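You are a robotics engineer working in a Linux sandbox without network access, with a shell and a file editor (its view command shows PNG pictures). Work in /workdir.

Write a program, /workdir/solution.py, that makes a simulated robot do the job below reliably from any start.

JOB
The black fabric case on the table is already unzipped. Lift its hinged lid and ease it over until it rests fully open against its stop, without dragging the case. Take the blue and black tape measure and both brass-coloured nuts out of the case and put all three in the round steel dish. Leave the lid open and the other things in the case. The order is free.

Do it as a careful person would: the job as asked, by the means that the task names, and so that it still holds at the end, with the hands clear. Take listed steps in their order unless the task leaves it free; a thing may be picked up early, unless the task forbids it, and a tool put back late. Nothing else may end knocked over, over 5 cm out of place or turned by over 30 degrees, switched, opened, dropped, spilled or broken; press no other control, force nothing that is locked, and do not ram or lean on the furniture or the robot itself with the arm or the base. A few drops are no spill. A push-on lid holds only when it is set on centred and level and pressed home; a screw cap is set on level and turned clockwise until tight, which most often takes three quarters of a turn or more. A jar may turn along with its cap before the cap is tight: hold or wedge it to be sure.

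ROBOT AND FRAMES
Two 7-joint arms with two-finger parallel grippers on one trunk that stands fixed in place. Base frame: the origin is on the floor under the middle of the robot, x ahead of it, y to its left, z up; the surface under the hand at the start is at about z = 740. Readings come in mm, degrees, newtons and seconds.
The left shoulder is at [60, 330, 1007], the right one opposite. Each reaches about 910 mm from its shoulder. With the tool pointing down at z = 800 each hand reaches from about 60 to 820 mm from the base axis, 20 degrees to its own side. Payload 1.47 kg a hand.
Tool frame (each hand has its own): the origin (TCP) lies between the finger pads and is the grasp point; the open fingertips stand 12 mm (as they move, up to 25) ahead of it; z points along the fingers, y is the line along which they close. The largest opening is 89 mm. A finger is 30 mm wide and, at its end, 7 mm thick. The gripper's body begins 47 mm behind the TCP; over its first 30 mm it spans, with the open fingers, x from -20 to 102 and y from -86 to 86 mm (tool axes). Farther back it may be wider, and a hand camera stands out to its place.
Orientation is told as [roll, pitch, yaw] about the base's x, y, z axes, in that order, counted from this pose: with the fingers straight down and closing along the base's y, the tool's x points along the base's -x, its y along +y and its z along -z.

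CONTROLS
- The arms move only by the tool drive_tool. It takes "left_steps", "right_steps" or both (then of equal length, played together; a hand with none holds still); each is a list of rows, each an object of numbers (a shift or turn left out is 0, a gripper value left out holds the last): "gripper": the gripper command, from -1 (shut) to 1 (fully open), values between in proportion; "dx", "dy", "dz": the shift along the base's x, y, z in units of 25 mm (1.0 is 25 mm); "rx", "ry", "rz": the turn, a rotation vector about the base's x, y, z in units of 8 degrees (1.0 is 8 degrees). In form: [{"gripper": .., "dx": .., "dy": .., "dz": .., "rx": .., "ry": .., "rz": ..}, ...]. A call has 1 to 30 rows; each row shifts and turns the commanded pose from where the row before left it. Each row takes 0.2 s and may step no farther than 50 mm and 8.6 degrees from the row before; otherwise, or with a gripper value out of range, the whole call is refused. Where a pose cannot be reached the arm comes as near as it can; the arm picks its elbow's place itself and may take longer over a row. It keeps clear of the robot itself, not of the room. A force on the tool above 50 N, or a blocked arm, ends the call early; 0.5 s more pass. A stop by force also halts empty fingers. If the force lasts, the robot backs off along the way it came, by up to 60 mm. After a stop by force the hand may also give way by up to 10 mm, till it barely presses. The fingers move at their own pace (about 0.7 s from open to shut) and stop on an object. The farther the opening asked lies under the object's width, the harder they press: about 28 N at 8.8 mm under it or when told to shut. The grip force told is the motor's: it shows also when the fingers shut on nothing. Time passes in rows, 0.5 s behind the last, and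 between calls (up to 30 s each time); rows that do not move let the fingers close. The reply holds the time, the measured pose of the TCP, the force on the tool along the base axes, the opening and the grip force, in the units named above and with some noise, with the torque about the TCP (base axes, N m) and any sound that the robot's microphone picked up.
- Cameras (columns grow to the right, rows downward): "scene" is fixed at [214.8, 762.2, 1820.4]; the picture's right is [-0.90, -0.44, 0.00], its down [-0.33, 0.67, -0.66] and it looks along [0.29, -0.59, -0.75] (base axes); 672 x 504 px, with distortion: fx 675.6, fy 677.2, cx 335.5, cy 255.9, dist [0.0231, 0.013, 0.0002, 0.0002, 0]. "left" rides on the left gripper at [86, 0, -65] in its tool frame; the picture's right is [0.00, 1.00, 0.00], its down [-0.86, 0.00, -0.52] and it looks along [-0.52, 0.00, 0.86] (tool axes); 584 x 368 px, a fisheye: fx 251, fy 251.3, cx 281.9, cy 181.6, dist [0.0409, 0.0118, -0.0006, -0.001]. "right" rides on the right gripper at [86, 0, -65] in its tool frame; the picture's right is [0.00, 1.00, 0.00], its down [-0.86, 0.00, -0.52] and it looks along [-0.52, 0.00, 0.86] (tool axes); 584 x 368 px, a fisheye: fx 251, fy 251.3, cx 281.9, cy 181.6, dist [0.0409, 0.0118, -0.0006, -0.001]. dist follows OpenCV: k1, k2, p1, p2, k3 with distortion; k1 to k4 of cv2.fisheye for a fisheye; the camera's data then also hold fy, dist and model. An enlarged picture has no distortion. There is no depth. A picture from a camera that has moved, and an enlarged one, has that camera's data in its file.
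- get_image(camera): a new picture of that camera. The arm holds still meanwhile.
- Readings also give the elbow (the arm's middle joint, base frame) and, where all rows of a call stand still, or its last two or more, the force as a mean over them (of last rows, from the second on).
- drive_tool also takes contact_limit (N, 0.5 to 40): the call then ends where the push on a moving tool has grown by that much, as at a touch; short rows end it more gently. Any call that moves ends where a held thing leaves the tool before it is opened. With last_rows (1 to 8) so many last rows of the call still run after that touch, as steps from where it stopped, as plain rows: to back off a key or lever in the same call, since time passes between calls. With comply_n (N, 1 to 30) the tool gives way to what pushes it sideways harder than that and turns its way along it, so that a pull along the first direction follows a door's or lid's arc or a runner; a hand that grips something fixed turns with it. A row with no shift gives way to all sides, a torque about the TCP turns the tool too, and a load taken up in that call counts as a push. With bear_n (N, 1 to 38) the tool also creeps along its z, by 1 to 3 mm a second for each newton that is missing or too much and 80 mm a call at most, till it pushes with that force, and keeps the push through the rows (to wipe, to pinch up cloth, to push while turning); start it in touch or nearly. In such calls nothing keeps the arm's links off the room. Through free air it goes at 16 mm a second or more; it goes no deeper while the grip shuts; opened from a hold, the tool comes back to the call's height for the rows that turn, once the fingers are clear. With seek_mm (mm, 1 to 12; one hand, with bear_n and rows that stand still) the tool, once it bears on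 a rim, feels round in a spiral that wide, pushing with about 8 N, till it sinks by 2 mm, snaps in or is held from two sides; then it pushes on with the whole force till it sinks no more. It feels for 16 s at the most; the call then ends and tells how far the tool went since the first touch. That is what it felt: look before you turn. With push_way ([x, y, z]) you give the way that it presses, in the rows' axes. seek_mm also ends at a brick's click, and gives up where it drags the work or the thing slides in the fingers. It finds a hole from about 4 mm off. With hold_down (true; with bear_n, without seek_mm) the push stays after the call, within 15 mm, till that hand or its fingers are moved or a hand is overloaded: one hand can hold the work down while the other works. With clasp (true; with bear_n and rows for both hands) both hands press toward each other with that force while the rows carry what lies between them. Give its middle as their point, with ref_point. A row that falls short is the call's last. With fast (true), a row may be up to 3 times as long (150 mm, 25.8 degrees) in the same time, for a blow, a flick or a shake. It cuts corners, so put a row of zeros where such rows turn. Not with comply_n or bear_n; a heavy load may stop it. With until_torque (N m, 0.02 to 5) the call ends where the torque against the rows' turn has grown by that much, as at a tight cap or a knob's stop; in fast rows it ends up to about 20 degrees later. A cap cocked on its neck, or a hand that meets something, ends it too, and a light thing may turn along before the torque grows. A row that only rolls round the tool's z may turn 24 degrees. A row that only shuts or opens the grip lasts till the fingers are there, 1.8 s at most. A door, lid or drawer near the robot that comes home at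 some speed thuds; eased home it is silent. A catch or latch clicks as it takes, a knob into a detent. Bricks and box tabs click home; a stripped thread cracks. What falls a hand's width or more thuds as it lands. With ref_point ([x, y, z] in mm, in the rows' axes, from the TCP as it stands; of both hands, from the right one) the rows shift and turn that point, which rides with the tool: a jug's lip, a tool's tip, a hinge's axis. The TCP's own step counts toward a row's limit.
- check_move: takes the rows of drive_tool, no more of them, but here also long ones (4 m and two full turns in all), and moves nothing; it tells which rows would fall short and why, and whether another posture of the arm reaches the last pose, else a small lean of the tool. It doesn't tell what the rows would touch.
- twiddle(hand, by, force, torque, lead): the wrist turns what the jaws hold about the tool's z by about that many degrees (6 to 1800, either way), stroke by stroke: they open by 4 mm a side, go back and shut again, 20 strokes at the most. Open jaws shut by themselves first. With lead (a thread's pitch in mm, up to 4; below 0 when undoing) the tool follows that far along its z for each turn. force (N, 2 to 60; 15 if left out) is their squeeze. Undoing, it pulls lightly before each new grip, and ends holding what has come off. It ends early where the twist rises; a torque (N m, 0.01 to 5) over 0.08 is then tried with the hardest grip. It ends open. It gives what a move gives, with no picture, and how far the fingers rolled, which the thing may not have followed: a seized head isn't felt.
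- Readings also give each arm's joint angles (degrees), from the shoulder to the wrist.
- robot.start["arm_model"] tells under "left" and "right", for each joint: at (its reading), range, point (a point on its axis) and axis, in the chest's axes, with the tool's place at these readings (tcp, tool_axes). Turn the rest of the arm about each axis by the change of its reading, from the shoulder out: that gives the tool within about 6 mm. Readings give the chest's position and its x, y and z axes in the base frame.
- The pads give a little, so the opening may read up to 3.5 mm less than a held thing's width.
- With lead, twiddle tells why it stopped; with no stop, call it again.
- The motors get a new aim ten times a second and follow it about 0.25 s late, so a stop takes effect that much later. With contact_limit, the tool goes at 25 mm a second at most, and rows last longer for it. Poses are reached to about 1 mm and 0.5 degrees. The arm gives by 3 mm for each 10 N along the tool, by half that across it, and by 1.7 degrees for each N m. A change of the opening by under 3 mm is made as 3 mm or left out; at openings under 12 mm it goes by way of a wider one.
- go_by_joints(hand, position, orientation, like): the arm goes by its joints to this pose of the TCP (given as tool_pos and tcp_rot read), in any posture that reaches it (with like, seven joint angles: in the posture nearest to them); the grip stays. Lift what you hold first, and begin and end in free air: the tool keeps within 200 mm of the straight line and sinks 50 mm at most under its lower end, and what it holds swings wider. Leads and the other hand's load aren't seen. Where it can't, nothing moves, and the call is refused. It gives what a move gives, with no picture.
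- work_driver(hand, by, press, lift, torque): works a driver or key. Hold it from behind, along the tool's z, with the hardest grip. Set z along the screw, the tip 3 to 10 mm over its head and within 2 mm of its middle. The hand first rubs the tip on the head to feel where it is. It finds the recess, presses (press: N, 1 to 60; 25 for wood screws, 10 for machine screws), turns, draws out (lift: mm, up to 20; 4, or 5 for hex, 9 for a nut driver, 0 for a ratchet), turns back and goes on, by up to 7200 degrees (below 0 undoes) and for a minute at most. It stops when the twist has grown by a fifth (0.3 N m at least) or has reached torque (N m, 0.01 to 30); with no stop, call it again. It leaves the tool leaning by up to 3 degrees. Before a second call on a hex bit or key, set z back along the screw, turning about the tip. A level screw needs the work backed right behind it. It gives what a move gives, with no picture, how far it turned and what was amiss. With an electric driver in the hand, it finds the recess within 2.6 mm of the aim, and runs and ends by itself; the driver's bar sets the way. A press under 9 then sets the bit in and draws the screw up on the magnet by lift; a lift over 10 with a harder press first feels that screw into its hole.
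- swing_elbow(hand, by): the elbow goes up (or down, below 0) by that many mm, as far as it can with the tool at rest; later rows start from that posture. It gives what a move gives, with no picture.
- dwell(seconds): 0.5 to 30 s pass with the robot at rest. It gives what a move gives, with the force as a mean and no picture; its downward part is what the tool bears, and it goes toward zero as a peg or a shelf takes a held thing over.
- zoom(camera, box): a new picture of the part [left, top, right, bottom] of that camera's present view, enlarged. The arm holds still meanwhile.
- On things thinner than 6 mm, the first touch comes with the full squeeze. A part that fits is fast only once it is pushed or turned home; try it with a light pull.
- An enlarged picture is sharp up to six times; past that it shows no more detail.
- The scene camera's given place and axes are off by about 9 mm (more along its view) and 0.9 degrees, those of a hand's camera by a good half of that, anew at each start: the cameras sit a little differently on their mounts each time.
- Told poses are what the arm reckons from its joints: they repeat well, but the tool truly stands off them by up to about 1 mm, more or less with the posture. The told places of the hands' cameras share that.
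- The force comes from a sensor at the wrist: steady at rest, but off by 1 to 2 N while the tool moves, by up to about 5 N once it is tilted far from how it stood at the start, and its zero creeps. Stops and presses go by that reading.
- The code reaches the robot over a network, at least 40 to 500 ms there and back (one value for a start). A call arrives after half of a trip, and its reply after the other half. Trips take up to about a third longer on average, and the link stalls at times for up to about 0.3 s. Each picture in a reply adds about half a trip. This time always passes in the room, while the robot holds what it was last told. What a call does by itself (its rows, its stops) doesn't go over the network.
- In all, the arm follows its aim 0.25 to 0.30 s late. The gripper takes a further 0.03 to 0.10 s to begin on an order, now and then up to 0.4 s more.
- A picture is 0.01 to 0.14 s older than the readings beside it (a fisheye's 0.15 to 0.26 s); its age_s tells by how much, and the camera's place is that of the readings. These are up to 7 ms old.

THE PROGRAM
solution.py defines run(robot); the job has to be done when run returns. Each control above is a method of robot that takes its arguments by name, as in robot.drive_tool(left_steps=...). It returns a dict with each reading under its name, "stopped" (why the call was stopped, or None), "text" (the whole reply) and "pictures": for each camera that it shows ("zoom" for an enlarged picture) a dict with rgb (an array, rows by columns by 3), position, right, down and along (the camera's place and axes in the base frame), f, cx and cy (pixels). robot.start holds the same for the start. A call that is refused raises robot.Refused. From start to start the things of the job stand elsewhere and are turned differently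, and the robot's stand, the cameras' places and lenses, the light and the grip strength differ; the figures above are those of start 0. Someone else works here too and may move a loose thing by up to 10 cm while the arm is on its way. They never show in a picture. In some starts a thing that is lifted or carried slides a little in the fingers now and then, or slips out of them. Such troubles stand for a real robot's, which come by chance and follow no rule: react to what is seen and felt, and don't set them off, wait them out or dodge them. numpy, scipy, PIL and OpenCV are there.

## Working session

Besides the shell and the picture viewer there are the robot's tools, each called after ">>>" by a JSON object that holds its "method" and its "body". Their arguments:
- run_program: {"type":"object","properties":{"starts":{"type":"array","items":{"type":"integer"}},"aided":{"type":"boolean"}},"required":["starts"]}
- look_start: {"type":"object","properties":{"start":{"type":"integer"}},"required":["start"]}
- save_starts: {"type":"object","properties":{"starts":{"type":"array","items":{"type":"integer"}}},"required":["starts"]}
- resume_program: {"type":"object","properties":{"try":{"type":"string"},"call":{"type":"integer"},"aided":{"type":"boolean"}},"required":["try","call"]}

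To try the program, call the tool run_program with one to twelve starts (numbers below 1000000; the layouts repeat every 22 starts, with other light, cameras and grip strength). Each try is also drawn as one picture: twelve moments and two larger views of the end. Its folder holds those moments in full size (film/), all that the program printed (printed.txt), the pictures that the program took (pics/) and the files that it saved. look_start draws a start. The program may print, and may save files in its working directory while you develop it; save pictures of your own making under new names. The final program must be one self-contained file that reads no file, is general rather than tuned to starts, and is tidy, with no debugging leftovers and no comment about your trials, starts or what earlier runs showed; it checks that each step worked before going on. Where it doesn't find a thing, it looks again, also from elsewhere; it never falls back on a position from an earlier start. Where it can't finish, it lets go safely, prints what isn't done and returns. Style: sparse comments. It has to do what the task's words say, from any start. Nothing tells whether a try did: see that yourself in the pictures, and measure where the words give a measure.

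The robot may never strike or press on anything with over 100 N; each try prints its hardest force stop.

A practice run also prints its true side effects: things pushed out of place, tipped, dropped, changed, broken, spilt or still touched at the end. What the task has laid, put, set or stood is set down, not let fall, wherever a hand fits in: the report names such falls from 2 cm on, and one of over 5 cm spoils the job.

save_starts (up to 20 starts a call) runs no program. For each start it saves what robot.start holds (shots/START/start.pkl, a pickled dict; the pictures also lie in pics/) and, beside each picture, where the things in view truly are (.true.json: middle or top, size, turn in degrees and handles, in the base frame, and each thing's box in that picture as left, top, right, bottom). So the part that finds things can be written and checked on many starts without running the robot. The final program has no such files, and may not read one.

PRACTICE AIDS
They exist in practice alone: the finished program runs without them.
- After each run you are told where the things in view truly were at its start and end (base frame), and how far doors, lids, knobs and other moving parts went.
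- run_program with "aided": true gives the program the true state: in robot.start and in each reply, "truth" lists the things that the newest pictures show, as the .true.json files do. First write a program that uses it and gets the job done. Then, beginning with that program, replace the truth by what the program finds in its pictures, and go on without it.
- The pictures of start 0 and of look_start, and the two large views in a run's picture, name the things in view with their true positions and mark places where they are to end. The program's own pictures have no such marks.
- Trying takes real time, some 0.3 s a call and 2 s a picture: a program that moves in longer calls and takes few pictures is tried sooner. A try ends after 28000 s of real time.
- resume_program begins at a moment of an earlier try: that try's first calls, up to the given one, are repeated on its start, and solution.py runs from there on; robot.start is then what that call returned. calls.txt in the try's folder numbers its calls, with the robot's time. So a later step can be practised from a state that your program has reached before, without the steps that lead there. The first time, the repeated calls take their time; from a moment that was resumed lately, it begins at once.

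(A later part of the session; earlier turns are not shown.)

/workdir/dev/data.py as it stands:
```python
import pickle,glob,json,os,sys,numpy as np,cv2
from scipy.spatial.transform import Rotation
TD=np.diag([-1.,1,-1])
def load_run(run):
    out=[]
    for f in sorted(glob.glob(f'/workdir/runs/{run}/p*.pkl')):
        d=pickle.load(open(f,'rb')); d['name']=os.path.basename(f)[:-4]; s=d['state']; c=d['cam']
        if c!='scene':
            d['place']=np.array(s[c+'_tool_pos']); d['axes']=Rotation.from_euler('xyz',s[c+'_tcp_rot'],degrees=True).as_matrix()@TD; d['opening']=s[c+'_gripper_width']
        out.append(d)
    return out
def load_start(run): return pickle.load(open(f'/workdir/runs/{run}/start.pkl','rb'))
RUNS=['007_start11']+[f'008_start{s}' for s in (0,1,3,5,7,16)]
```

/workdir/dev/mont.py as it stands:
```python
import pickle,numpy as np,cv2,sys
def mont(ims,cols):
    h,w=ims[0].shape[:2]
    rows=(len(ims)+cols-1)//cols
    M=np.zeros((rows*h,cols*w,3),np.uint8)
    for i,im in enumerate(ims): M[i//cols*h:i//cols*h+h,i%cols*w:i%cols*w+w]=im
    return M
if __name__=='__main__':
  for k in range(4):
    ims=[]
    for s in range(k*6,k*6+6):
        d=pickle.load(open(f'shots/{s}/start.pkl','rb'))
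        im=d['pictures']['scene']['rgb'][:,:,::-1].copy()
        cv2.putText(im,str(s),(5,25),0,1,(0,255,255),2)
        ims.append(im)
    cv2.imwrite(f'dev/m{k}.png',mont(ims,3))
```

```bash
cd /workdir/dev; cat src/3_hand.py src/4_plan.py; cat aided_job.py; cat lib.py
```

```text
# ---------------------------------------------------------------- moving a hand

class Hand:
    REACH = (175.0, 632.0)
    HEADING_RANGE = 140.0

    def __init__(self, robot, side):
        self.robot, self.side = robot, side
        self.sign = 1 if side == "left" else -1
        self.reply = robot.start
        self.shoulder = np.add(robot.start["chest position"], robot.start["arm_model"][side]["point"][0])
        self.camera = HandCamera()
        self.holding = False

    @property
    def place(self):
        return np.array(self.reply[f"{self.side}_tool_pos"], float)

    @property
    def axes(self):
        return Rotation.from_euler("xyz", self.reply[f"{self.side}_tcp_rot"], degrees=True).as_matrix() @ TOOL_DOWN

    @property
    def opening(self):
        return self.reply[f"{self.side}_gripper_width"]

    @property
    def force(self):
        return np.array(self.reply[f"{self.side}_contact_force"], float)

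    def outward(self, place):
        return azimuth(place - self.shoulder)

    def stretch(self, place, axes):
        """Least distance of the wrist joint from the shoulder at this pose."""
        gap = self.shoulder - (place - 247 * axes[:, 2])
        along = gap @ axes[:, 2]
        return np.hypot(np.linalg.norm(gap - along * axes[:, 2]) - 76, along)

    def reaches(self, place, axes):
        twist = wrap(swing_and_heading(axes)[1] - self.outward(place))
        return self.REACH[0] < self.stretch(place, axes) < self.REACH[1] and abs(twist) < self.HEADING_RANGE

    def drive(self, rows, **options):
        """Runs the rows; returns why they were stopped, if they were."""
        for first in range(0, len(rows), 30):
            self.reply = self.robot.drive_tool(**{f"{self.side}_steps": rows[first:first + 30]}, **options)
            if self.reply["stopped"]:
                return self.reply["stopped"]
        return None

    def follow(self, poses, **options):
        """Goes through the poses (place, axes, opening or None), one a row."""
        rows, place, axes = [], self.place, self.axes
        for next_place, next_axes, opening in poses:
            step = np.r_[(next_place - place) / 25, Rotation.from_matrix(next_axes @ axes.T).as_rotvec(degrees=True) / 8]
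            count = max(1, int(np.ceil(max(np.linalg.norm(step[:3]) / 1.9, np.linalg.norm(step[3:])))))
            row = dict(zip(("dx", "dy", "dz", "rx", "ry", "rz"), map(float, step / count)))
            if opening is not None:
                row["gripper"] = self.command(opening)
            rows += [dict(row) for _ in range(count)]
            place, axes = next_place, next_axes
        return self.drive(rows, **options)

    def move(self, *stops, step=30.0, opening=None, **options):
        """Goes straight from stop (place, axes) to stop, turning the way that the last joint allows."""
        place = self.place
        swing, heading = swing_and_heading(self.axes)
        expected = self.outward(place) + self.sign * self.reply[f"{self.side}_joint angles"][6]
        state = np.r_[place, swing, expected + wrap(heading - expected)]
        poses = []
        for place, axes in stops:
            swing, heading = swing_and_heading(axes)
            goal = np.r_[place, swing, self.outward(place) + wrap(heading - self.outward(place))]
            change = goal - state
            rows = max(np.linalg.norm(change[:3]) / step, np.linalg.norm(change[3:]) / min(7.5, step / 3))
            for s in np.linspace(state, goal, max(1, int(np.ceil(rows))) + 1)[1:]:
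                poses.append((s[:3], spin(s[3:6]) @ attitude(s[6]), opening))
            state = goal
        return self.follow(poses, **options)

    def travel(self, place, axes, height, step=35.0, opening=None):
        """Goes up to the height if below it, across, and down to the pose."""
        stops = []
        if self.place[2] < height - 2:
            stops.append((at_height(self.place, height), self.axes))
        if place[2] < height - 2:
            stops.append((at_height(place, height), axes))
        return self.move(*stops, (place, axes), step=step, opening=opening)

    def shift(self, by, step=20.0, **options):
        return self.move((self.place + by, self.axes), step=step, **options)

    def is_at(self, place, axes):
        return np.linalg.norm(self.place - place) < 4 and np.linalg.norm(self.axes - axes) < 0.06

    @staticmethod
    def command(opening):
        return float(np.clip(2 * opening / FULL_OPENING - 1, -1, 1))

    def grip(self, opening):
        return self.drive([{"gripper": self.command(opening)}, {}, {}])

    def look(self):
        picture = self.robot.get_image(camera=self.side)["pictures"][self.side]
        return self.camera.view(picture, self.place, self.axes, self.opening)
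# ---------------------------------------------------------------- planning

HOVER = 75.0


@dataclass
class Grasp:
    hand: Hand
    place: np.ndarray
    axes: np.ndarray
    opening: float
    width: float
    cost: float
    room: float = 0.0


def lid_path(case, end, tilt, overshoot):
    """Poses that keep the lid's corner loosely between the pads from where it stands to its stop, and let it go."""
    upright = attitude(case.yaw + 90 + 90 * end, tilt, case.yaw + 90 + 90 * end)
    thickness = Case.LID_OUTER - Case.LID_INNER
    last = Case.STOP + overshoot

    def pose(angle, out=0.0):
        roll = np.clip(angle - 90, -30, 48)
        skew = np.radians(angle - 90 - roll)
        radius = np.interp(angle, [130, Case.STOP], [166, 178])
        opening = max(np.interp(angle, [case.angle, case.angle + 12], [58, 28]), thickness + 15 + 42 * abs(np.sin(skew)))
        resting = Case.LID_OUTER - (opening / 2 - (Case.LID_EDGE - radius) * np.sin(skew)) / np.cos(skew)
        height = np.interp(angle, [case.angle, case.angle + 30], [(Case.LID_INNER + Case.LID_OUTER) / 2, resting])
        place = case.hinge + replace(case, angle=angle).lid_axes @ [105 * end, radius + out, height]
        return place, spin(roll * level(case.yaw)) @ upright, opening

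    angles = np.r_[np.arange(case.angle, last - 12, 2.0), np.arange(max(case.angle, last - 12), last + 0.1, 0.75)]
    place, axes, opening = pose(case.angle)
    back = -unit(axes[:, 2] - case.lid_axes[:, 2] * (axes[:, 2] @ case.lid_axes[:, 2]))
    entry = [(place + d * back, axes, opening) for d in np.arange(95, -1, -5)]
    return entry, [pose(a) for a in angles] + [pose(last, out) for out in np.arange(3, 46, 3)]


def plan_lid(hands, case, dish, overshoot):
    """The hand, the way in and the arc that open the lid with most reach to spare."""
    plans = []
    for hand, end, tilt in product(hands, (-1, 1), (45, 30, 15)):
        entry, arc = lid_path(case, end, tilt, overshoot)
        poses = entry[::4] + arc[::4] + arc[-1:]
        if not all(hand.reaches(place, axes) for place, axes, _ in poses):
            continue
        points = np.vstack([place + gripper_points(opening) @ axes.T for place, axes, opening in poses])
        if points[:, 2].min() > TABLE + 8 and dish.distance(points).min() > 8:
            plans.append((max(hand.stretch(*pose[:2]) for pose in poses) - 2 * tilt, hand, entry, arc))
    return min(plans, key=lambda plan: plan[0])[1:] if plans else None


def grasp_attitudes(hand, thing):
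    """Yields (axes, width between the pads, cost) for the ways to close on the thing."""
    outward = hand.outward(thing.centre)
    if thing.kind == "nut":
        ways = [(outward + 90 + turn, 21.0, 0.0) for turn in range(-90, 90, 15)]
    elif thing.on_edge:
        ways = [(azimuth(thing.axes[:, 2]), 2 * thing.half[2], 0.0)]
    else:
        ways = [(azimuth(thing.axes[:, k]) + turn, 2 * thing.half[k] + abs(turn) / 5, abs(turn) / 3 - 2 * k)
                for k in (0, 1) for turn in (0, -15, 15, -30, 30)]
    for (closing, width, cost), side in product(ways, (-90, 90)):
        heading = closing + side
        twist = wrap(heading - outward)
        forward = level(heading) * np.sign(np.cos(np.radians(twist)) + 1e-6)
        sideways = level(closing) * np.sign(level(closing) @ level(outward) + 1e-6)
        for lean, tip in product(range(0, 51, 4), (0, 6, 12, 18)):
            way = lean * forward + tip * sideways
            axes = attitude(heading, np.linalg.norm(way), azimuth(way))
            if thing.kind == "tape" and thing.on_edge and tip == 0:
                normal = thing.axes[:, 2] * np.sign(thing.axes[:, 2] @ axes[:, 1])
                axes = spin(np.degrees(np.cross(axes[:, 1], normal))) @ axes
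            yield axes, width, cost + 0.25 * lean + 1.2 * tip + abs(twist) / 30


def plan_grasp(hand, thing, obstacles, clutter):
    """The cheapest way for this hand to take the thing; clutter(points) tells how much lies unmodelled under them."""
    if thing.kind == "nut":
        fits = [(44, 0, 0, 0.0), (36, 0, 0, 2.0), (30, 0, 0, 5.0)]
        fits += [(opening, dx, dy, 5.0) for opening, dx, dy in product((36,), (-8, 0, 8), (-5, 0, 5)) if dx or dy]
    elif thing.on_edge:
        fits = [(62, 0, 0, 0.0), (50, 0, 0, 3.0), (50, 0, -5, 5.0), (50, 0, 5, 5.0)]
    else:
        fits = [(FULL_OPENING, 0, dy, abs(dy) / 2) for dy in (0, -5, 5)]
    best = None
    for axes, width, base_cost in sorted(grasp_attitudes(hand, thing), key=lambda way: way[2]):
        if best and base_cost > best.cost:
            break
        for opening, dx, dy, extra in fits:
            if thing.kind == "tape" and thing.on_edge:
                place = thing.centre + axes @ [0, dy, -12]
            else:
                tips = lattice((-16, 16), (-opening / 2 - 7, opening / 2 + 7), (fingertip(opening),)) @ axes.T
                place = thing.centre - axes @ [dx + np.clip(-30 * axes[2, 0], -7, 7), dy, fingertip(width) - 4]
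                lift = 2.0 if thing.kind == "nut" else 3.0 + fingertip(width) - fingertip(opening)
                rise = thing.bottom + lift - place[2] - tips[:, 2].min()
                place = place + rise * (UP if thing.kind == "nut" else axes[:, 2] / axes[2, 2])
            if not all(hand.reaches(place + h * UP, axes) for h in (0, HOVER + 25)):
                break
            points = place + gripper_points(opening) @ axes.T
            room = clearance(np.vstack([points + h * UP for h in (0, 12, 30)]), obstacles)
            low = points[points[:, 2] < thing.bottom + 12]
            cost = base_cost + extra + 1.5 * max(0, 7 - room) + 4 * max(0, 2 - room) + 25 * clutter(low)
            if best is None or cost < best.cost:
                best = Grasp(hand, place, axes, opening, width, cost, room)
    return best


def plan_set_down(hand, thing, dish, placed, more_to_come):
    """Pose at which the held thing stands on the dish's floor, clear of the wall and of what lies there already."""
    obstacles = [dish] + placed
    floor = dish.origin + Dish.FLOOR * UP
    grid = lattice(np.arange(-54, 55, 4), np.arange(-54, 55, 4), (0,))
    grid = floor + grid[apart(grid, np.zeros(2)) <= 54]
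    free = np.min([o.distance(grid + 8 * UP) for o in obstacles], axis=0)
    spots = grid[free > thing.half[2]]
    if not len(spots):
        spots = grid[np.argsort(-free)[:20]]
    raised = (thing.centre[2] - thing.bottom) * UP
    shape = np.vstack([hand.place + gripper_points(min(hand.opening + 9, FULL_OPENING)) @ hand.axes.T, thing.points()])
    shape = shape[shape[:, 2] < thing.bottom + 95] - thing.centre
    facing = wrap(hand.outward(floor) - swing_and_heading(hand.axes)[1])
    best = None
    for twist in range(-120, 121, 15):
        turn = spin((facing + twist) * UP)
        axes, offset = turn @ hand.axes, raised + turn @ (hand.place - thing.centre)
        room = clearance(spots[:, None] + raised + shape @ turn.T, obstacles)
        score = 3 * np.minimum(room, 7) + 0.2 * np.minimum(room, 14) - abs(twist) / 25
        if more_to_come:
            taken = replace(thing, centre=raised, axes=turn @ thing.axes)
            score += 0.7 * np.minimum(taken.distance(grid[None, ::3] + 8 * UP - spots[:, None]), free[::3]).max(axis=1)
        for i in np.argsort(-score)[:40]:
            if best and score[i] <= best[0]:
                break
            if all(hand.reaches(spots[i] + offset + h * UP, axes) for h in (0, HOVER)):
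                best = (score[i], spots[i] + offset, axes, replace(thing, centre=spots[i] + raised, axes=turn @ thing.axes))
    return best[1:] if best else None


def view_pose(hand, target, distance, slant=0.0, side=0.0):
    """A pose that shows the target from `distance`, `slant` off the vertical towards the azimuth `side`."""
    eye = target + distance * (UP * np.cos(np.radians(slant)) + level(side) * np.sin(np.radians(slant)))
    for back in (0, 15, 30, 45):
        outward = hand.outward(target)
        tilt = spin(back * level(outward - 90))
        for lean in (20, 10, 30, 0):
            axes = tilt @ spin(0.7 * slant * level(side + 90)) @ attitude(outward, lean, outward)
            place = target + tilt @ (eye - target) - axes @ CAMERA_ON_TOOL
            if hand.reaches(place, axes):
                return place, axes
    return None
import pickle
class Rec:
    def __init__(s, robot):
        s._r=robot; s.start=robot.start; s.Refused=robot.Refused; s.last=robot.start; s.truth=robot.start.get('truth'); s.n=0; s.tag=''; s.known=[]
        pickle.dump(robot.start,open('start.pkl','wb'))
    def drive_tool(s,**k):
        r=s.last=s._r.drive_tool(**k); h='left' if 'left_steps' in k else 'right'
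        print(f"  [{s.tag}] t{r['t']} {h} {r[h+'_tool_pos']} {r[h+'_tcp_rot']} F{r[h+'_contact_force']} w{r[h+'_gripper_width']} g{r[h+'_finger_force']} q4,6,7 {[r[h+'_joint angles'][i] for i in (3,5,6)]}", *[l.replace('the force on the tool changed by as much as was asked; the commanded pose now lies on the row\'s line, as far along as the tool got','TOUCH') for l in r['text'].split('\n') if not l.startswith(('t:','left','right','chest'))])
        return r
    def get_image(s,camera):
        r=s._r.get_image(camera=camera); s.truth=r.get('truth'); s.n+=1
        for t in s.truth:
            if t['name'] in ('axle nut','tape measure','parts dish','zip case','kit hex key','spoke key','magnet disc'):
                key=(t['name'],*t['centre'])
                if not any(k[0]==key[0] and np.linalg.norm(np.subtract(k[1:],key[1:]))<2.5 for k in s.known):
                    s.known.append(key)
                    if s.n>8: print('TRUTH',s.n,s.tag,t['name'],t['centre'],t['yaw'],t['tilt'],t['foot_top_z'])
        pickle.dump(dict(pic=r['pictures'][camera],cam=camera,tag=s.tag,truth=s.truth,state={k:v for k,v in s.last.items() if k not in('pictures','truth')}),open(f'p{s.n:02d}_{s.tag}.pkl','wb'))
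        return r
def true_things(truth):
    out=[]
    for t in truth:
        if t['name']=='axle nut': out.append(Thing('nut',np.array(t['centre'])+[0,0,.5],np.eye(3)))
        if t['name']=='tape measure':
            c=np.array(t['centre']); u=level(t['yaw'])
            if t['foot_top_z'][1]-t['foot_top_z'][0]>50: out.append(Thing('tape',c,np.c_[u,UP,np.cross(u,UP)]))
            else: out.append(Thing('tape',c,spin(t['yaw']*UP)))
    return out
def true_case(truth):
    l=[t for t in truth if t['name']=='case lid'][0]; yaw=azimuth(l['axis']); c=np.array(l['pivot'])+91*level(yaw+90)
    return Case(c[0],c[1],yaw,l['now'])
def true_dish(truth):
    d=[t for t in truth if t['name']=='parts dish']
    return Dish(*d[0]['centre'][:2]) if d else None
def run(robot):
    robot=Rec(robot); left,right=hands=[Hand(robot,s) for s in ('left','right')]
    case=true_case(robot.truth); dish=true_dish(robot.truth)
    def park(h,z=1000):
        p=np.array([330,h.sign*470,1060.]); h.travel(p,attitude(h.outward(p)),z)
    robot.tag='park'
    left.travel(*view_pose(left,case.origin,400,25,case.yaw+90),1000); left.look()
    left.travel(*view_pose(left,dish.origin,380),1000); left.look()
    park(left); left.look()
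    hand,entry,arc=plan_lid(hands,case,dish,2.0)
    robot.tag='lidlook'
    hand.travel(*view_pose(hand,dish.origin,380),1000); hand.look()
    hand.travel(*view_pose(hand,case.origin,400),1000); hand.look()
    hand.travel(*entry[0][:2],1000,opening=entry[0][2]); hand.look()
    case=true_case(robot.truth); hand,entry,arc=plan_lid(hands,case,dish,2.0)
    robot.tag='lid'
    hand.follow(entry,contact_limit=6); hand.look()
    hand.follow(arc,contact_limit=8)
    hand.shift(110*UP); hand.look(); case=true_case(robot.truth); print(case)
    park(hand,900)
    placed=[]
    for n in range(7):
        robot.tag='look'
        left.travel(*view_pose(left,case.origin,270),880,opening=89); left.look(); case=true_case(robot.truth)
        todo=[t for t in true_things(robot.truth) if not dish.holds(t)]
        if not todo:
            left.travel(*view_pose(left,dish.origin,300),880,opening=89); left.look(); dish=true_dish(robot.truth)
            todo=[t for t in true_things(robot.truth) if not dish.holds(t)]
            if not todo: break
        thing=sorted(todo,key=lambda t:t.kind!='tape')[0]
        if thing.kind=='tape':
            for side in (90,-90):
                left.travel(*view_pose(left,thing.centre,220,30,left.outward(thing.centre)+side),850); left.look()
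        for k in range(3):
            things=true_things(robot.truth); thing=min([t for t in things if t.kind==thing.kind],key=lambda t:apart(t.centre,thing.centre))
            g=plan_grasp(left,thing,[case,dish]+[t for t in things if t is not thing],lambda p:0)
            print(thing.kind,thing.centre,'grasp',g.place.round(1),np.round(swing_and_heading(g.axes)[0],1),round(swing_and_heading(g.axes)[1]),g.opening,round(g.cost,1),round(g.room,1))
            robot.tag='hover_'+thing.kind
            left.travel(g.place+HOVER*UP,g.axes,850,opening=g.opening); left.look()
            if min(apart(t.centre,thing.centre) for t in true_things(robot.truth) if t.kind==thing.kind)<2: break
            print('MOVED')
        robot.tag='down_'+thing.kind
        left.move((g.place+(25 if thing.kind=='nut' else 50)*UP,g.axes),step=15); left.look()
        if min(apart(t.centre,thing.centre) for t in true_things(robot.truth) if t.kind==thing.kind)>2: print('MOVED LATE'); continue
        left.move((g.place+2*UP,g.axes),step=4,contact_limit=4)
        if thing.kind=='nut':
            left.shift(-8*UP,step=.8,contact_limit=2.5); left.shift(2.5*UP,step=2)
        else: left.move((g.place,g.axes))
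        left.look()
        if min(apart(t.centre,thing.centre) for t in true_things(robot.truth) if t.kind==thing.kind)>2: print('MOVED VERY LATE'); continue
        left.grip(0); left.look()
        rel=left.axes.T@(thing.centre-left.place); relR=left.axes.T@thing.axes
        held=lambda: replace(thing,centre=left.place+left.axes@rel,axes=left.axes@relR)
        robot.tag='lift_'+thing.kind
        left.shift(15*UP,step=5); left.shift((TABLE+75-held().bottom)*UP,step=15); left.look()
        if left.opening<10: print('LOST'); continue
        lost=False
        for k in range(3):
            place,axes,spot=plan_set_down(left,held(),dish,placed,len(placed)<2)
            robot.tag='carry_'+thing.kind
            left.move((at_height(place,left.place[2]),axes),step=25); left.look()
            if left.opening<10 or left.reply['stopped']: lost=True; break
            d=true_dish(robot.truth); moved=apart(d.origin,dish.origin)>2; dish=d
            if not moved: break
            print('DISH MOVED'); placed=[t for t in true_things(robot.truth) if dish.holds(t)]
        if lost:
            print('LOST'); robot.tag='lost'; left.travel(*view_pose(left,left.place*[1,1,0]+TABLE*UP,300),880,opening=89); left.look(); continue
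        robot.tag='set_'+thing.kind
        if not left.move((place+5*UP,axes),step=5,contact_limit=4): left.shift(-12*UP,step=1,contact_limit=2.5)
        left.look()
        left.grip(left.opening+10); left.shift(85*UP,step=15); robot.tag='done_'+thing.kind; left.look()
        placed=[t for t in true_things(robot.truth) if dish.holds(t)]; print('placed',[(t.kind,t.centre-dish.origin) for t in placed],'meant',spot.centre-dish.origin)
    park(left,900); print('.'*2500)
import glob
from data import *
from mont import mont
for f in sorted(glob.glob('/workdir/dev/src/[12]*.py')): exec(compile(open(f).read(),f,'exec'))
def tr(truth,name): return [t for t in truth if t['name']==name]
def true_case(truth):
    l=tr(truth,'case lid')
    if not l: return None
    l=l[0]; yaw=azimuth(l['axis']); c=np.array(l['pivot'])+93*level(yaw+90)
    return Case(c[0],c[1],yaw,l['now'])
def true_dish(truth):
    d=tr(truth,'parts dish')
    return Dish(*d[0]['centre'][:2]) if d else None
def bgr(view,g=.7): return (255*(np.clip(view.rgb[:,:,::-1],0,255)/255.)**g).astype(np.uint8)
def draw(view,bodies,s=2,col=(0,255,0),im=None):
    if im is None: im=cv2.resize(bgr(view),None,fx=s,fy=s,interpolation=cv2.INTER_CUBIC)
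    w,n=view.outline(bodies); px=(view.project(w@np.vstack(bodies))+.5)*s-.5
    for p,q in zip(px,n):
        cv2.circle(im,tuple(np.round(p).astype(int).tolist()),1,col,-1)
    return im
def views_of(run):
    st=load_start(run); cams={c:HandCamera() for c in('left','right')}
    for c in cams:
        cams[c].view(st['pictures'][c],np.array(st[c+'_tool_pos']),Rotation.from_euler('xyz',st[c+'_tcp_rot'],degrees=True).as_matrix()@TD,st[c+'_gripper_width'])
    P=load_run(run)
    for p in P:
        c=p['cam']
        if c=='scene': p['view']=View(p['pic']); continue
        p['view']=cams[c].view(p['pic'],p['place'],p['axes'],p['opening']); p['mount']=cams[c].mount; p['sup']=cams[c].support
    return P
def start_views(st):
    cams={c:HandCamera() for c in('left','right')}
    V={c:cams[c].view(st['pictures'][c],np.array(st[c+'_tool_pos']),Rotation.from_euler('xyz',st[c+'_tcp_rot'],degrees=True).as_matrix()@TD,st[c+'_gripper_width']) for c in cams}
    V['scene']=View(st['pictures']['scene']); return V,cams
def shot(n):
    st=pickle.load(open(f'/workdir/shots/{n}/start.pkl','rb')); T=[]
    for f in sorted(glob.glob(f'/workdir/shots/{n}/pics/*.true.json')):
        j=json.load(open(f)); T+=j if isinstance(j,list) else j['things']
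    return st,T
def gt_views(run):
    import pickle
    M=pickle.load(open('/workdir/dev/mounts2.pkl','rb')); P=load_run(run)
    for p in P:
        v=p['view']=View(p['pic'],M[run,p['cam']]); v.usable&=1-v.paint([p['place']+b@p['axes'].T for b in gripper_bodies(p['opening'])],3)
    return P
def tape_err(f,t):
    n=level(t['yaw']-90); return (f.centre-t['centre']).round(1), round(float(np.degrees(np.arccos(min(1,abs(f.axes[:,2]@n))))),1), np.round(f.axes[2],1)
```

View /workdir/start0/pics/000_scene.png

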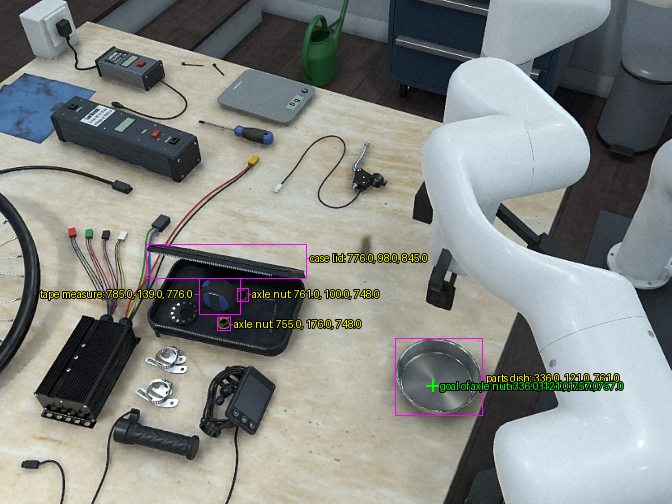

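```bash
cd /workdir; ls runs; cat runs/008_start0/printed.txt | cut -c1-260 | head -90; cat dev/data.py dev/view.py
```

```text
003_start1
004_start2
005_start2
006_start2
007_start11
008_start0
008_start1
008_start16
008_start3
008_start5
008_start7
  [park] t5.4 left [681.2, 290.4, 1007.9] [17.5, 27.0, 171.7] F[0.0, -0.5, -1.2] w88.9 g0.1 q4,6,7 [100.5, 56.8, -46.2]
  [park] t8.9 left [287.9, 156.3, 1029.2] [-0.2, 20.2, 143.0] F[-0.2, -0.3, -0.6] w88.9 g0.0 q4,6,7 [155.8, 62.7, 11.0]
  [park] t11.9 left [330.9, 470.4, 1060.0] [0.3, -0.2, -152.5] F[0.2, -0.1, 0.1] w88.9 g0.0 q4,6,7 [131.0, 87.8, 24.3]
  [lidlook] t16.5 right [305.9, 71.4, 1030.3] [0.1, 20.1, -121.5] F[0.0, -0.2, 0.2] w88.9 g0.1 q4,6,7 [129.8, 46.3, -4.4]
  [lidlook] t19.5 right [654.0, 62.8, 1023.5] [-0.4, 35.0, -146.6] F[0.1, 0.8, 0.4] w88.9 g0.0 q4,6,7 [91.3, 30.2, 1.5]
  [lidlook] t22.1 right [588.7, 153.9, 951.9] [39.6, 37.6, -141.3] F[-0.2, -0.2, 0.3] w58.0 g0.1 q4,6,7 [79.4, 50.4, 56.2]
  [lid] t27.1 right [663.1, 125.2, 899.6] [39.0, 38.0, -141.7] F[0.2, -0.5, -0.1] w58.0 g0.1 q4,6,7 [73.3, 42.0, 54.8]
  [lid] t35.6 right [694.6, -22.2, 926.9] [-23.9, 42.4, 175.6] F[0.5, 0.2, 0.0] w27.7 g0.1 q4,6,7 [108.3, -4.8, 41.2]
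  [lid] t43.7 right [719.1, -134.4, 829.7] [-57.5, 28.3, 155.5] F[0.0, 0.5, -0.6] w45.7 g0.1 q4,6,7 [107.4, -10.5, 26.3]
  [lid] t50.0 right [730.3, -186.8, 813.8] [-57.5, 28.3, 155.4] F[0.1, 0.2, -0.3] w51.5 g0.1 q4,6,7 [105.1, -2.9, 19.6]
  [lid] t52.0 right [729.5, -187.1, 923.6] [-57.4, 28.3, 155.5] F[0.3, -0.1, -0.1] w51.5 g0.0 q4,6,7 [109.0, 3.9, 24.5]
Case(x=np.float64(767.9328529254905), y=np.float64(137.98001968104427), yaw=np.float64(12.094757077012101), angle=170.0)
  [lid] t55.9 right [331.3, -469.8, 1060.3] [-0.4, 0.1, 152.9] F[0.1, 0.6, -0.4] w51.5 g0.1 q4,6,7 [129.6, 96.0, 37.4]
  [look] t60.5 left [711.4, 153.7, 920.3] [-0.1, 20.0, 164.7] F[-0.2, -0.9, 0.0] w88.9 g0.2 q4,6,7 [92.1, 41.0, -14.0]
  [look] t63.0 left [747.8, 228.0, 880.7] [22.2, 18.8, 172.7] F[0.2, 0.2, -1.6] w88.9 g0.1 q4,6,7 [81.9, 51.1, -34.9]
  [look] t65.4 left [708.7, 79.0, 882.4] [-22.1, 18.8, 157.8] F[-0.8, -1.4, 1.9] w88.9 g0.0 q4,6,7 [84.3, 42.0, 5.9]
tape [785. 139. 776.] grasp [781.7 138.4 787.5] [  2.8 -15.8   0. ] 10 62 4.8 9.4
  [hover_tape] t68.2 left [782.1, 138.3, 863.3] [0.0, 15.8, -170.4] F[-0.3, -0.9, 0.6] w61.9 g0.0 q4,6,7 [57.9, 56.3, 16.2]
  [down_tape] t70.4 left [781.2, 139.0, 836.8] [-0.2, 16.1, -169.9] F[-0.2, -1.2, 0.9] w61.9 g0.1 q4,6,7 [60.3, 52.7, 16.5]
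  [down_tape] t73.8 left [781.5, 139.2, 789.7] [-0.2, 16.1, -169.9] F[-0.4, -0.7, 0.8] w61.9 g0.0 q4,6,7 [61.0, 48.4, 15.6]
  [down_tape] t74.7 left [782.2, 138.2, 787.9] [0.0, 15.6, -169.9] F[-0.2, -0.9, 0.8] w61.9 g0.0 q4,6,7 [59.8, 49.3, 15.7]
  [down_tape] t76.7 left [782.0, 138.6, 787.7] [0.3, 15.7, -169.7] F[0.7, -1.0, 0.6] w32.0 g28.1 q4,6,7 [60.4, 48.7, 15.5]
  [lift_tape] t78.3 left [781.3, 138.6, 802.1] [0.3, 15.7, -169.7] F[-0.3, -0.6, -2.4] w32.0 g28.0 q4,6,7 [60.6, 50.0, 15.5]
  [lift_tape] t79.8 left [781.8, 138.9, 860.4] [0.3, 15.7, -169.7] F[-0.4, -0.7, -2.0] w32.0 g28.4 q4,6,7 [58.4, 56.0, 16.4]
TRUTH 16 lift_tape tape measure [785.0, 139.0, 849.0] 10.0 0 [815.0, 883.0]
  [carry_tape] t84.9 left [351.9, 144.3, 860.4] [0.0, 15.6, 142.6] F[-0.1, 0.0, -3.3] w32.0 g27.6 q4,6,7 [163.7, 25.4, 11.9]
TRUTH 17 carry_tape tape measure [354.0, 142.0, 849.0] -37.0 1 [816.0, 883.0]
  [set_tape] t88.3 left [351.5, 145.5, 803.7] [0.3, 15.9, 142.8] F[0.0, -0.2, -3.2] w32.0 g28.1 q4,6,7 [166.5, 8.3, 9.6]
  [set_tape] t90.4 left [351.2, 145.1, 798.8] [0.3, 15.9, 142.7] F[0.2, -0.3, -3.3] w32.0 g28.1 q4,6,7 [166.6, 6.8, 9.0] stopped in row 7 (left hand): TOUCH
TRUTH 18 set_tape tape measure [353.0, 143.0, 788.0] -37.0 0 [754.0, 822.0]
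  [set_tape] t92.2 left [351.3, 145.1, 798.9] [0.3, 16.0, 142.7] F[0.1, -0.3, -0.7] w41.8 g0.0 q4,6,7 [166.6, 6.8, 9.0]
  [set_tape] t94.1 left [351.3, 145.2, 884.1] [0.3, 16.0, 142.7] F[0.2, -0.4, -0.5] w41.8 g0.0 q4,6,7 [162.7, 30.9, 10.8]
placed [('tape', array([18., 22., 47.]))] meant [18. 22. 47.]
  [look] t97.3 left [711.3, 152.3, 919.2] [0.2, 19.6, 165.2] F[-0.2, -0.8, 0.3] w88.9 g0.0 q4,6,7 [91.1, 43.3, -17.6]
nut [755.  176.  748.5] grasp [755.5 175.7 769.6] [-1.8 -3.5  0. ] -28 44 1.5 9.8
  [hover_nut] t99.3 left [755.3, 175.9, 844.1] [-0.1, 4.3, 152.5] F[-0.1, 0.0, 0.1] w44.3 g0.0 q4,6,7 [54.2, 68.8, -26.4]
  [down_nut] t101.1 left [756.0, 175.9, 794.7] [0.3, 4.0, 152.5] F[0.0, 0.3, -0.2] w44.3 g0.2 q4,6,7 [55.4, 64.2, -27.0]
TRUTH 22 down_nut axle nut [698.0, 163.0, 748.0] -90.0 0 [743.0, 754.0]
MOVED LATE
  [look] t103.4 left [711.7, 153.6, 919.7] [-0.3, 19.9, 164.8] F[-0.4, -0.8, 0.1] w88.9 g0.1 q4,6,7 [91.4, 42.8, -17.7]
nut [698.  163.  748.5] grasp [698.  163.  768.5] [ 0. -0.  0.] -15 44 0.0 7.1
  [hover_nut] t105.4 left [697.4, 163.0, 843.7] [0.2, -0.3, 165.4] F[0.1, -0.1, 0.0] w43.9 g0.1 q4,6,7 [71.1, 67.5, -14.2]
  [down_nut] t107.2 left [698.0, 163.5, 793.4] [-0.1, 0.1, 165.4] F[0.0, 0.2, -0.1] w43.9 g0.0 q4,6,7 [73.7, 61.2, -15.0]
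  [down_nut] t109.5 left [697.8, 162.2, 770.6] [-0.1, 0.1, 165.4] F[0.1, 0.1, 0.1] w43.9 g0.0 q4,6,7 [73.9, 58.9, -15.2]
  [down_nut] t112.0 left [697.8, 162.5, 766.5] [-0.1, 0.1, 165.4] F[0.1, -0.1, 0.4] w43.9 g0.5 q4,6,7 [74.0, 58.5, -15.3] stopped in row 9 (left hand): TOUCH
  [down_nut] t113.1 left [697.6, 162.5, 768.8] [-0.1, 0.1, 165.4] F[0.0, 0.1, 0.1] w43.9 g0.1 q4,6,7 [74.0, 58.6, -15.3]
  [down_nut] t115.1 left [697.6, 162.5, 769.4] [-0.2, 0.1, 165.0] F[0.0, 0.0, -0.1] w21.2 g28.1 q4,6,7 [74.0, 58.7, -15.7]
  [lift_nut] t116.7 left [697.4, 162.2, 783.4] [-0.1, 0.1, 165.0] F[0.1, 0.1, -0.1] w21.2 g27.7 q4,6,7 [73.9, 60.0, -15.3]
  [lift_nut] t118.2 left [697.8, 162.9, 841.8] [-0.2, 0.1, 165.0] F[-0.1, 0.3, -0.4] w21.2 g27.6 q4,6,7 [71.9, 66.1, -13.8]
TRUTH 28 lift_nut axle nut [698.0, 163.0, 822.0] -90.0 0 [816.0, 827.0]
  [carry_nut] t122.8 left [337.6, 90.6, 842.2] [0.1, 0.3, 97.8] F[0.3, 0.2, -0.2] w21.2 g27.7 q4,6,7 [148.3, 39.4, -37.7]
TRUTH 29 carry_nut axle nut [337.0, 90.0, 822.0] -157.0 0 [817.0, 828.0]
  [set_nut] t126.2 left [338.3, 90.3, 784.3] [-0.3, 0.1, 97.9] F[0.1, 0.2, 0.0] w21.2 g27.7 q4,6,7 [150.4, 27.4, -42.4]
  [set_nut] t128.5 left [338.3, 90.6, 779.5] [-0.3, 0.1, 97.9] F[0.0, 0.2, 0.3] w21.2 g27.7 q4,6,7 [150.5, 26.4, -43.1] stopped in row 8 (left hand): TOUCH
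TRUTH 30 set_nut axle nut [338.0, 90.0, 760.0] -156.0 0 [754.0, 765.0]
  [set_nut] t130.3 left [338.3, 90.6, 779.5] [-0.3, 0.1, 97.9] F[0.0, 0.2, -0.1] w31.3 g0.1 q4,6,7 [150.5, 26.4, -43.1]
  [set_nut] t132.3 left [337.9, 90.8, 865.0] [-0.3, 0.1, 97.9] F[-0.2, 0.2, 0.1] w31.3 g0.1 q4,6,7 [147.0, 43.8, -36.3]
placed [('tape', array([18., 22., 47.])), ('nut', array([  2. , -31. ,  19.5]))] meant [  2. -30.  19.]
  [look] t135.8 left [711.8, 153.1, 918.5] [0.3, 19.8, 164.9] F[-0.6, -0.6, -0.2] w88.9 g0.0 q4,6,7 [91.7, 41.3, -14.5]
nut [761.  100.  748.5] grasp [762.6  99.5 771.4] [ -3.7 -11.4   0. ] -18 44 3.0 8.7
  [hover_nut] t138.0 left [762.3, 98.9, 846.3] [-0.1, 12.2, 161.9] F[-0.3, -0.2, 0.1] w43.9 g0.1 q4,6,7 [58.7, 56.8, -10.0]
  [down_nut] t139.8 left [762.8, 100.0, 797.3] [-0.1, 12.2, 161.9] F[-0.3, -0.2, 0.0] w43.9 g0.1 q4,6,7 [60.3, 51.5, -10.8]
  [down_nut] t141.9 left [763.0, 100.1, 773.4] [0.2, 11.8, 161.5] F[-0.2, -0.4, -0.2] w43.9 g0.0 q4,6,7 [59.2, 50.8, -12.6]
  [down_nut] t144.5 left [763.5, 98.9, 769.2] [0.2, 11.8, 161.5] F[-0.6, -0.7, 0.5] w43.9 g0.1 q4,6,7 [58.7, 50.6, -12.4] stopped in row 9 (left hand): TOUCH
  [down_nut] t145.6 left [763.0, 99.2, 771.1] [0.2, 11.8, 161.5] F[-0.2, -0.5, -0.2] w43.9 g0.1 q4,6,7 [59.0, 50.6, -12.5]
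  [down_nut] t147.6 left [763.2, 99.1, 771.1] [0.2, 11.8, 161.5] F[-0.3, -0.4, -0.2] w19.1 g27.7 q4,6,7 [59.0, 50.6, -12.5]
  [lift_nut] t149.2 left [763.0, 99.1, 786.5] [0.2, 11.8, 161.5] F[-0.3, -0.1, -0.8] w19.1 g27.1 q4,6,7 [59.1, 51.9, -12.2]
  [lift_nut] t150.7 left [762.9, 99.0, 843.2] [0.2, 11.8, 161.5] F[-0.4, -0.6, -0.9] w19.1 g28.2 q4,6,7 [57.6, 57.6, -11.0]
TRUTH 37 lift_nut axle nut [762.0, 99.0, 820.0] -80.0 1 [815.0, 826.0]
  [carry_nut] t155.9 left [297.6, 112.3, 850.4] [0.5, 12.8, -172.1] F[1.5, -4.3, 12.0] w19.1 g28.0 q4,6,7 [161.0, 39.2, 83.7]
TRUTH 38 carry_nut tape measure [303.0, 142.0, 792.0] -74.0 28 [749.0, 835.0]
TRUTH 38 carry_nut parts dish [332.0, 124.0, 769.0] -87.0 12 [727.0, 811.0]
TRUTH 38 carry_nut axle nut [333.0, 93.0, 772.0] -156.0 12 [764.0, 780.0]
TRUTH 38 carry_nut axle nut [296.0, 112.0, 828.0] -53.0 1 [822.0, 833.0]
DISH MOVED
  [carry_nut] t161.3 left [354.4, 155.5, 843.7] [0.2, 11.8, 53.0] F[1.5, 0.9, 0.9] w19.1 g28.7 q4,6,7 [147.6, 57.8, -65.9]
TRUTH 39 carry_nut tape measure [324.0, 149.0, 787.0] -111.0 1 [754.0, 821.0]
TRUTH 39 carry_nut parts dish [315.0, 126.0, 761.0] -123.0 0 [740.0, 782.0]
TRUTH 39 carry_nut axle nut [297.0, 109.0, 759.0] 163.0 0 [754.0, 765.0]
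TRUTH 39 carry_nut axle nut [355.0, 157.0, 822.0] 173.0 6 [815.0, 829.0]
DISH MOVED
  [carry_nut] t165.2 left [345.2, 107.5, 849.7] [0.4, 12.0, 141.3] F[0.6, 5.0, 14.9] w19.1 g27.8 q4,6,7 [157.0, 31.5, 27.0]
TRUTH 40 carry_nut tape measure [324.0, 91.0, 790.0] -73.0 14 [748.0, 832.0]
TRUTH 40 carry_nut parts dish [316.0, 120.0, 770.0] -123.0 14 [725.0, 816.0]
TRUTH 40 carry_nut axle nut [293.0, 81.0, 761.0] 144.0 14 [752.0, 769.0]
TRUTH 40 carry_nut axle nut [344.0, 108.0, 828.0] -99.0 6 [821.0, 835.0]
DISH MOVED
  [set_nut] t166.7 left [345.1, 105.7, 849.1] [0.5, 12.1, 141.4] F[-0.3, 0.0, -0.7] w19.1 g28.1 q4,6,7 [157.0, 31.1, 27.2] stopped in row 2 (left hand): TOUCH
TRUTH 41 set_nut tape measure [319.0, 112.0, 787.0] -76.0 1 [754.0, 821.0]
TRUTH 41 set_nut axle nut [292.0, 87.0, 759.0] 145.0 0 [754.0, 765.0]
import pickle,glob,json,os,sys,numpy as np,cv2
from scipy.spatial.transform import Rotation
TD=np.diag([-1.,1,-1])
def load_run(run):
    out=[]
    for f in sorted(glob.glob(f'/workdir/runs/{run}/p*.pkl')):
        d=pickle.load(open(f,'rb')); d['name']=os.path.basename(f)[:-4]; s=d['state']; c=d['cam']
        if c!='scene':
            d['place']=np.array(s[c+'_tool_pos']); d['axes']=Rotation.from_euler('xyz',s[c+'_tcp_rot'],degrees=True).as_matrix()@TD; d['opening']=s[c+'_gripper_width']
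        out.append(d)
    return out
def load_start(run): return pickle.load(open(f'/workdir/runs/{run}/start.pkl','rb'))
RUNS=['007_start11']+[f'008_start{s}' for s in (0,1,3,5,7,16)]
import pickle,sys,numpy as np,cv2
sys.path.insert(0,'/workdir/dev')
from mont import mont
import argparse
ap=argparse.ArgumentParser(); ap.add_argument('f',nargs='+'); ap.add_argument('-c',type=int,default=2); ap.add_argument('-s',type=float,default=1.5); ap.add_argument('-g',type=float,default=0.7); ap.add_argument('-o',default='/workdir/dev/v.png')
a=ap.parse_args()
ims=[]
for f in a.f:
    if f.endswith('.pkl'): im=pickle.load(open(f,'rb'))['pic']['rgb'][:,:,::-1]
    else: im=cv2.imread(f)
    im=(255*(im/255.)**a.g).astype(np.uint8)
    im=cv2.resize(im,None,fx=a.s,fy=a.s,interpolation=cv2.INTER_CUBIC if a.s>1 else cv2.INTER_AREA)
    cv2.putText(im,f.split('/')[-1][:-4],(5,20),0,.6,(0,255,255),2); ims.append(im)
h=max(i.shape[0] for i in ims); w=max(i.shape[1] for i in ims)
ims=[cv2.copyMakeBorder(i,0,h-i.shape[0],0,w-i.shape[1],cv2.BORDER_CONSTANT) for i in ims]
cv2.imwrite(a.o,mont(ims,a.c))
```

```bash
cd /workdir; ls runs/008_start1/*.pkl | xargs -n1 basename | tr '\n' ' '; python3 dev/view.py runs/008_start0/p{09,13,15,17,19,20,22,23,26,27,29,31}_*.pkl -c 3 -s 1.0 -g 0.7
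```

```text
p01_park.pkl p02_park.pkl p03_park.pkl p04_lidlook.pkl p05_lidlook.pkl p06_lidlook.pkl p07_lid.pkl p08_lid.pkl p09_look.pkl p10_look.pkl p11_look.pkl p12_hover_tape.pkl p13_down_tape.pkl p14_down_tape.pkl p15_down_tape.pkl p16_lift_tape.pkl p17_carry_tape.pkl p18_set_tape.pkl p19_done_tape.pkl p20_look.pkl p21_hover_nut.pkl p22_down_nut.pkl p23_down_nut.pkl p24_down_nut.pkl p25_lift_nut.pkl p26_carry_nut.pkl p27_set_nut.pkl p28_done_nut.pkl p29_look.pkl p30_hover_nut.pkl p31_down_nut.pkl p32_down_nut.pkl p33_down_nut.pkl p34_lift_nut.pkl p35_carry_nut.pkl p36_set_nut.pkl p37_done_nut.pkl p38_look.pkl p39_look.pkl start.pkl 
```

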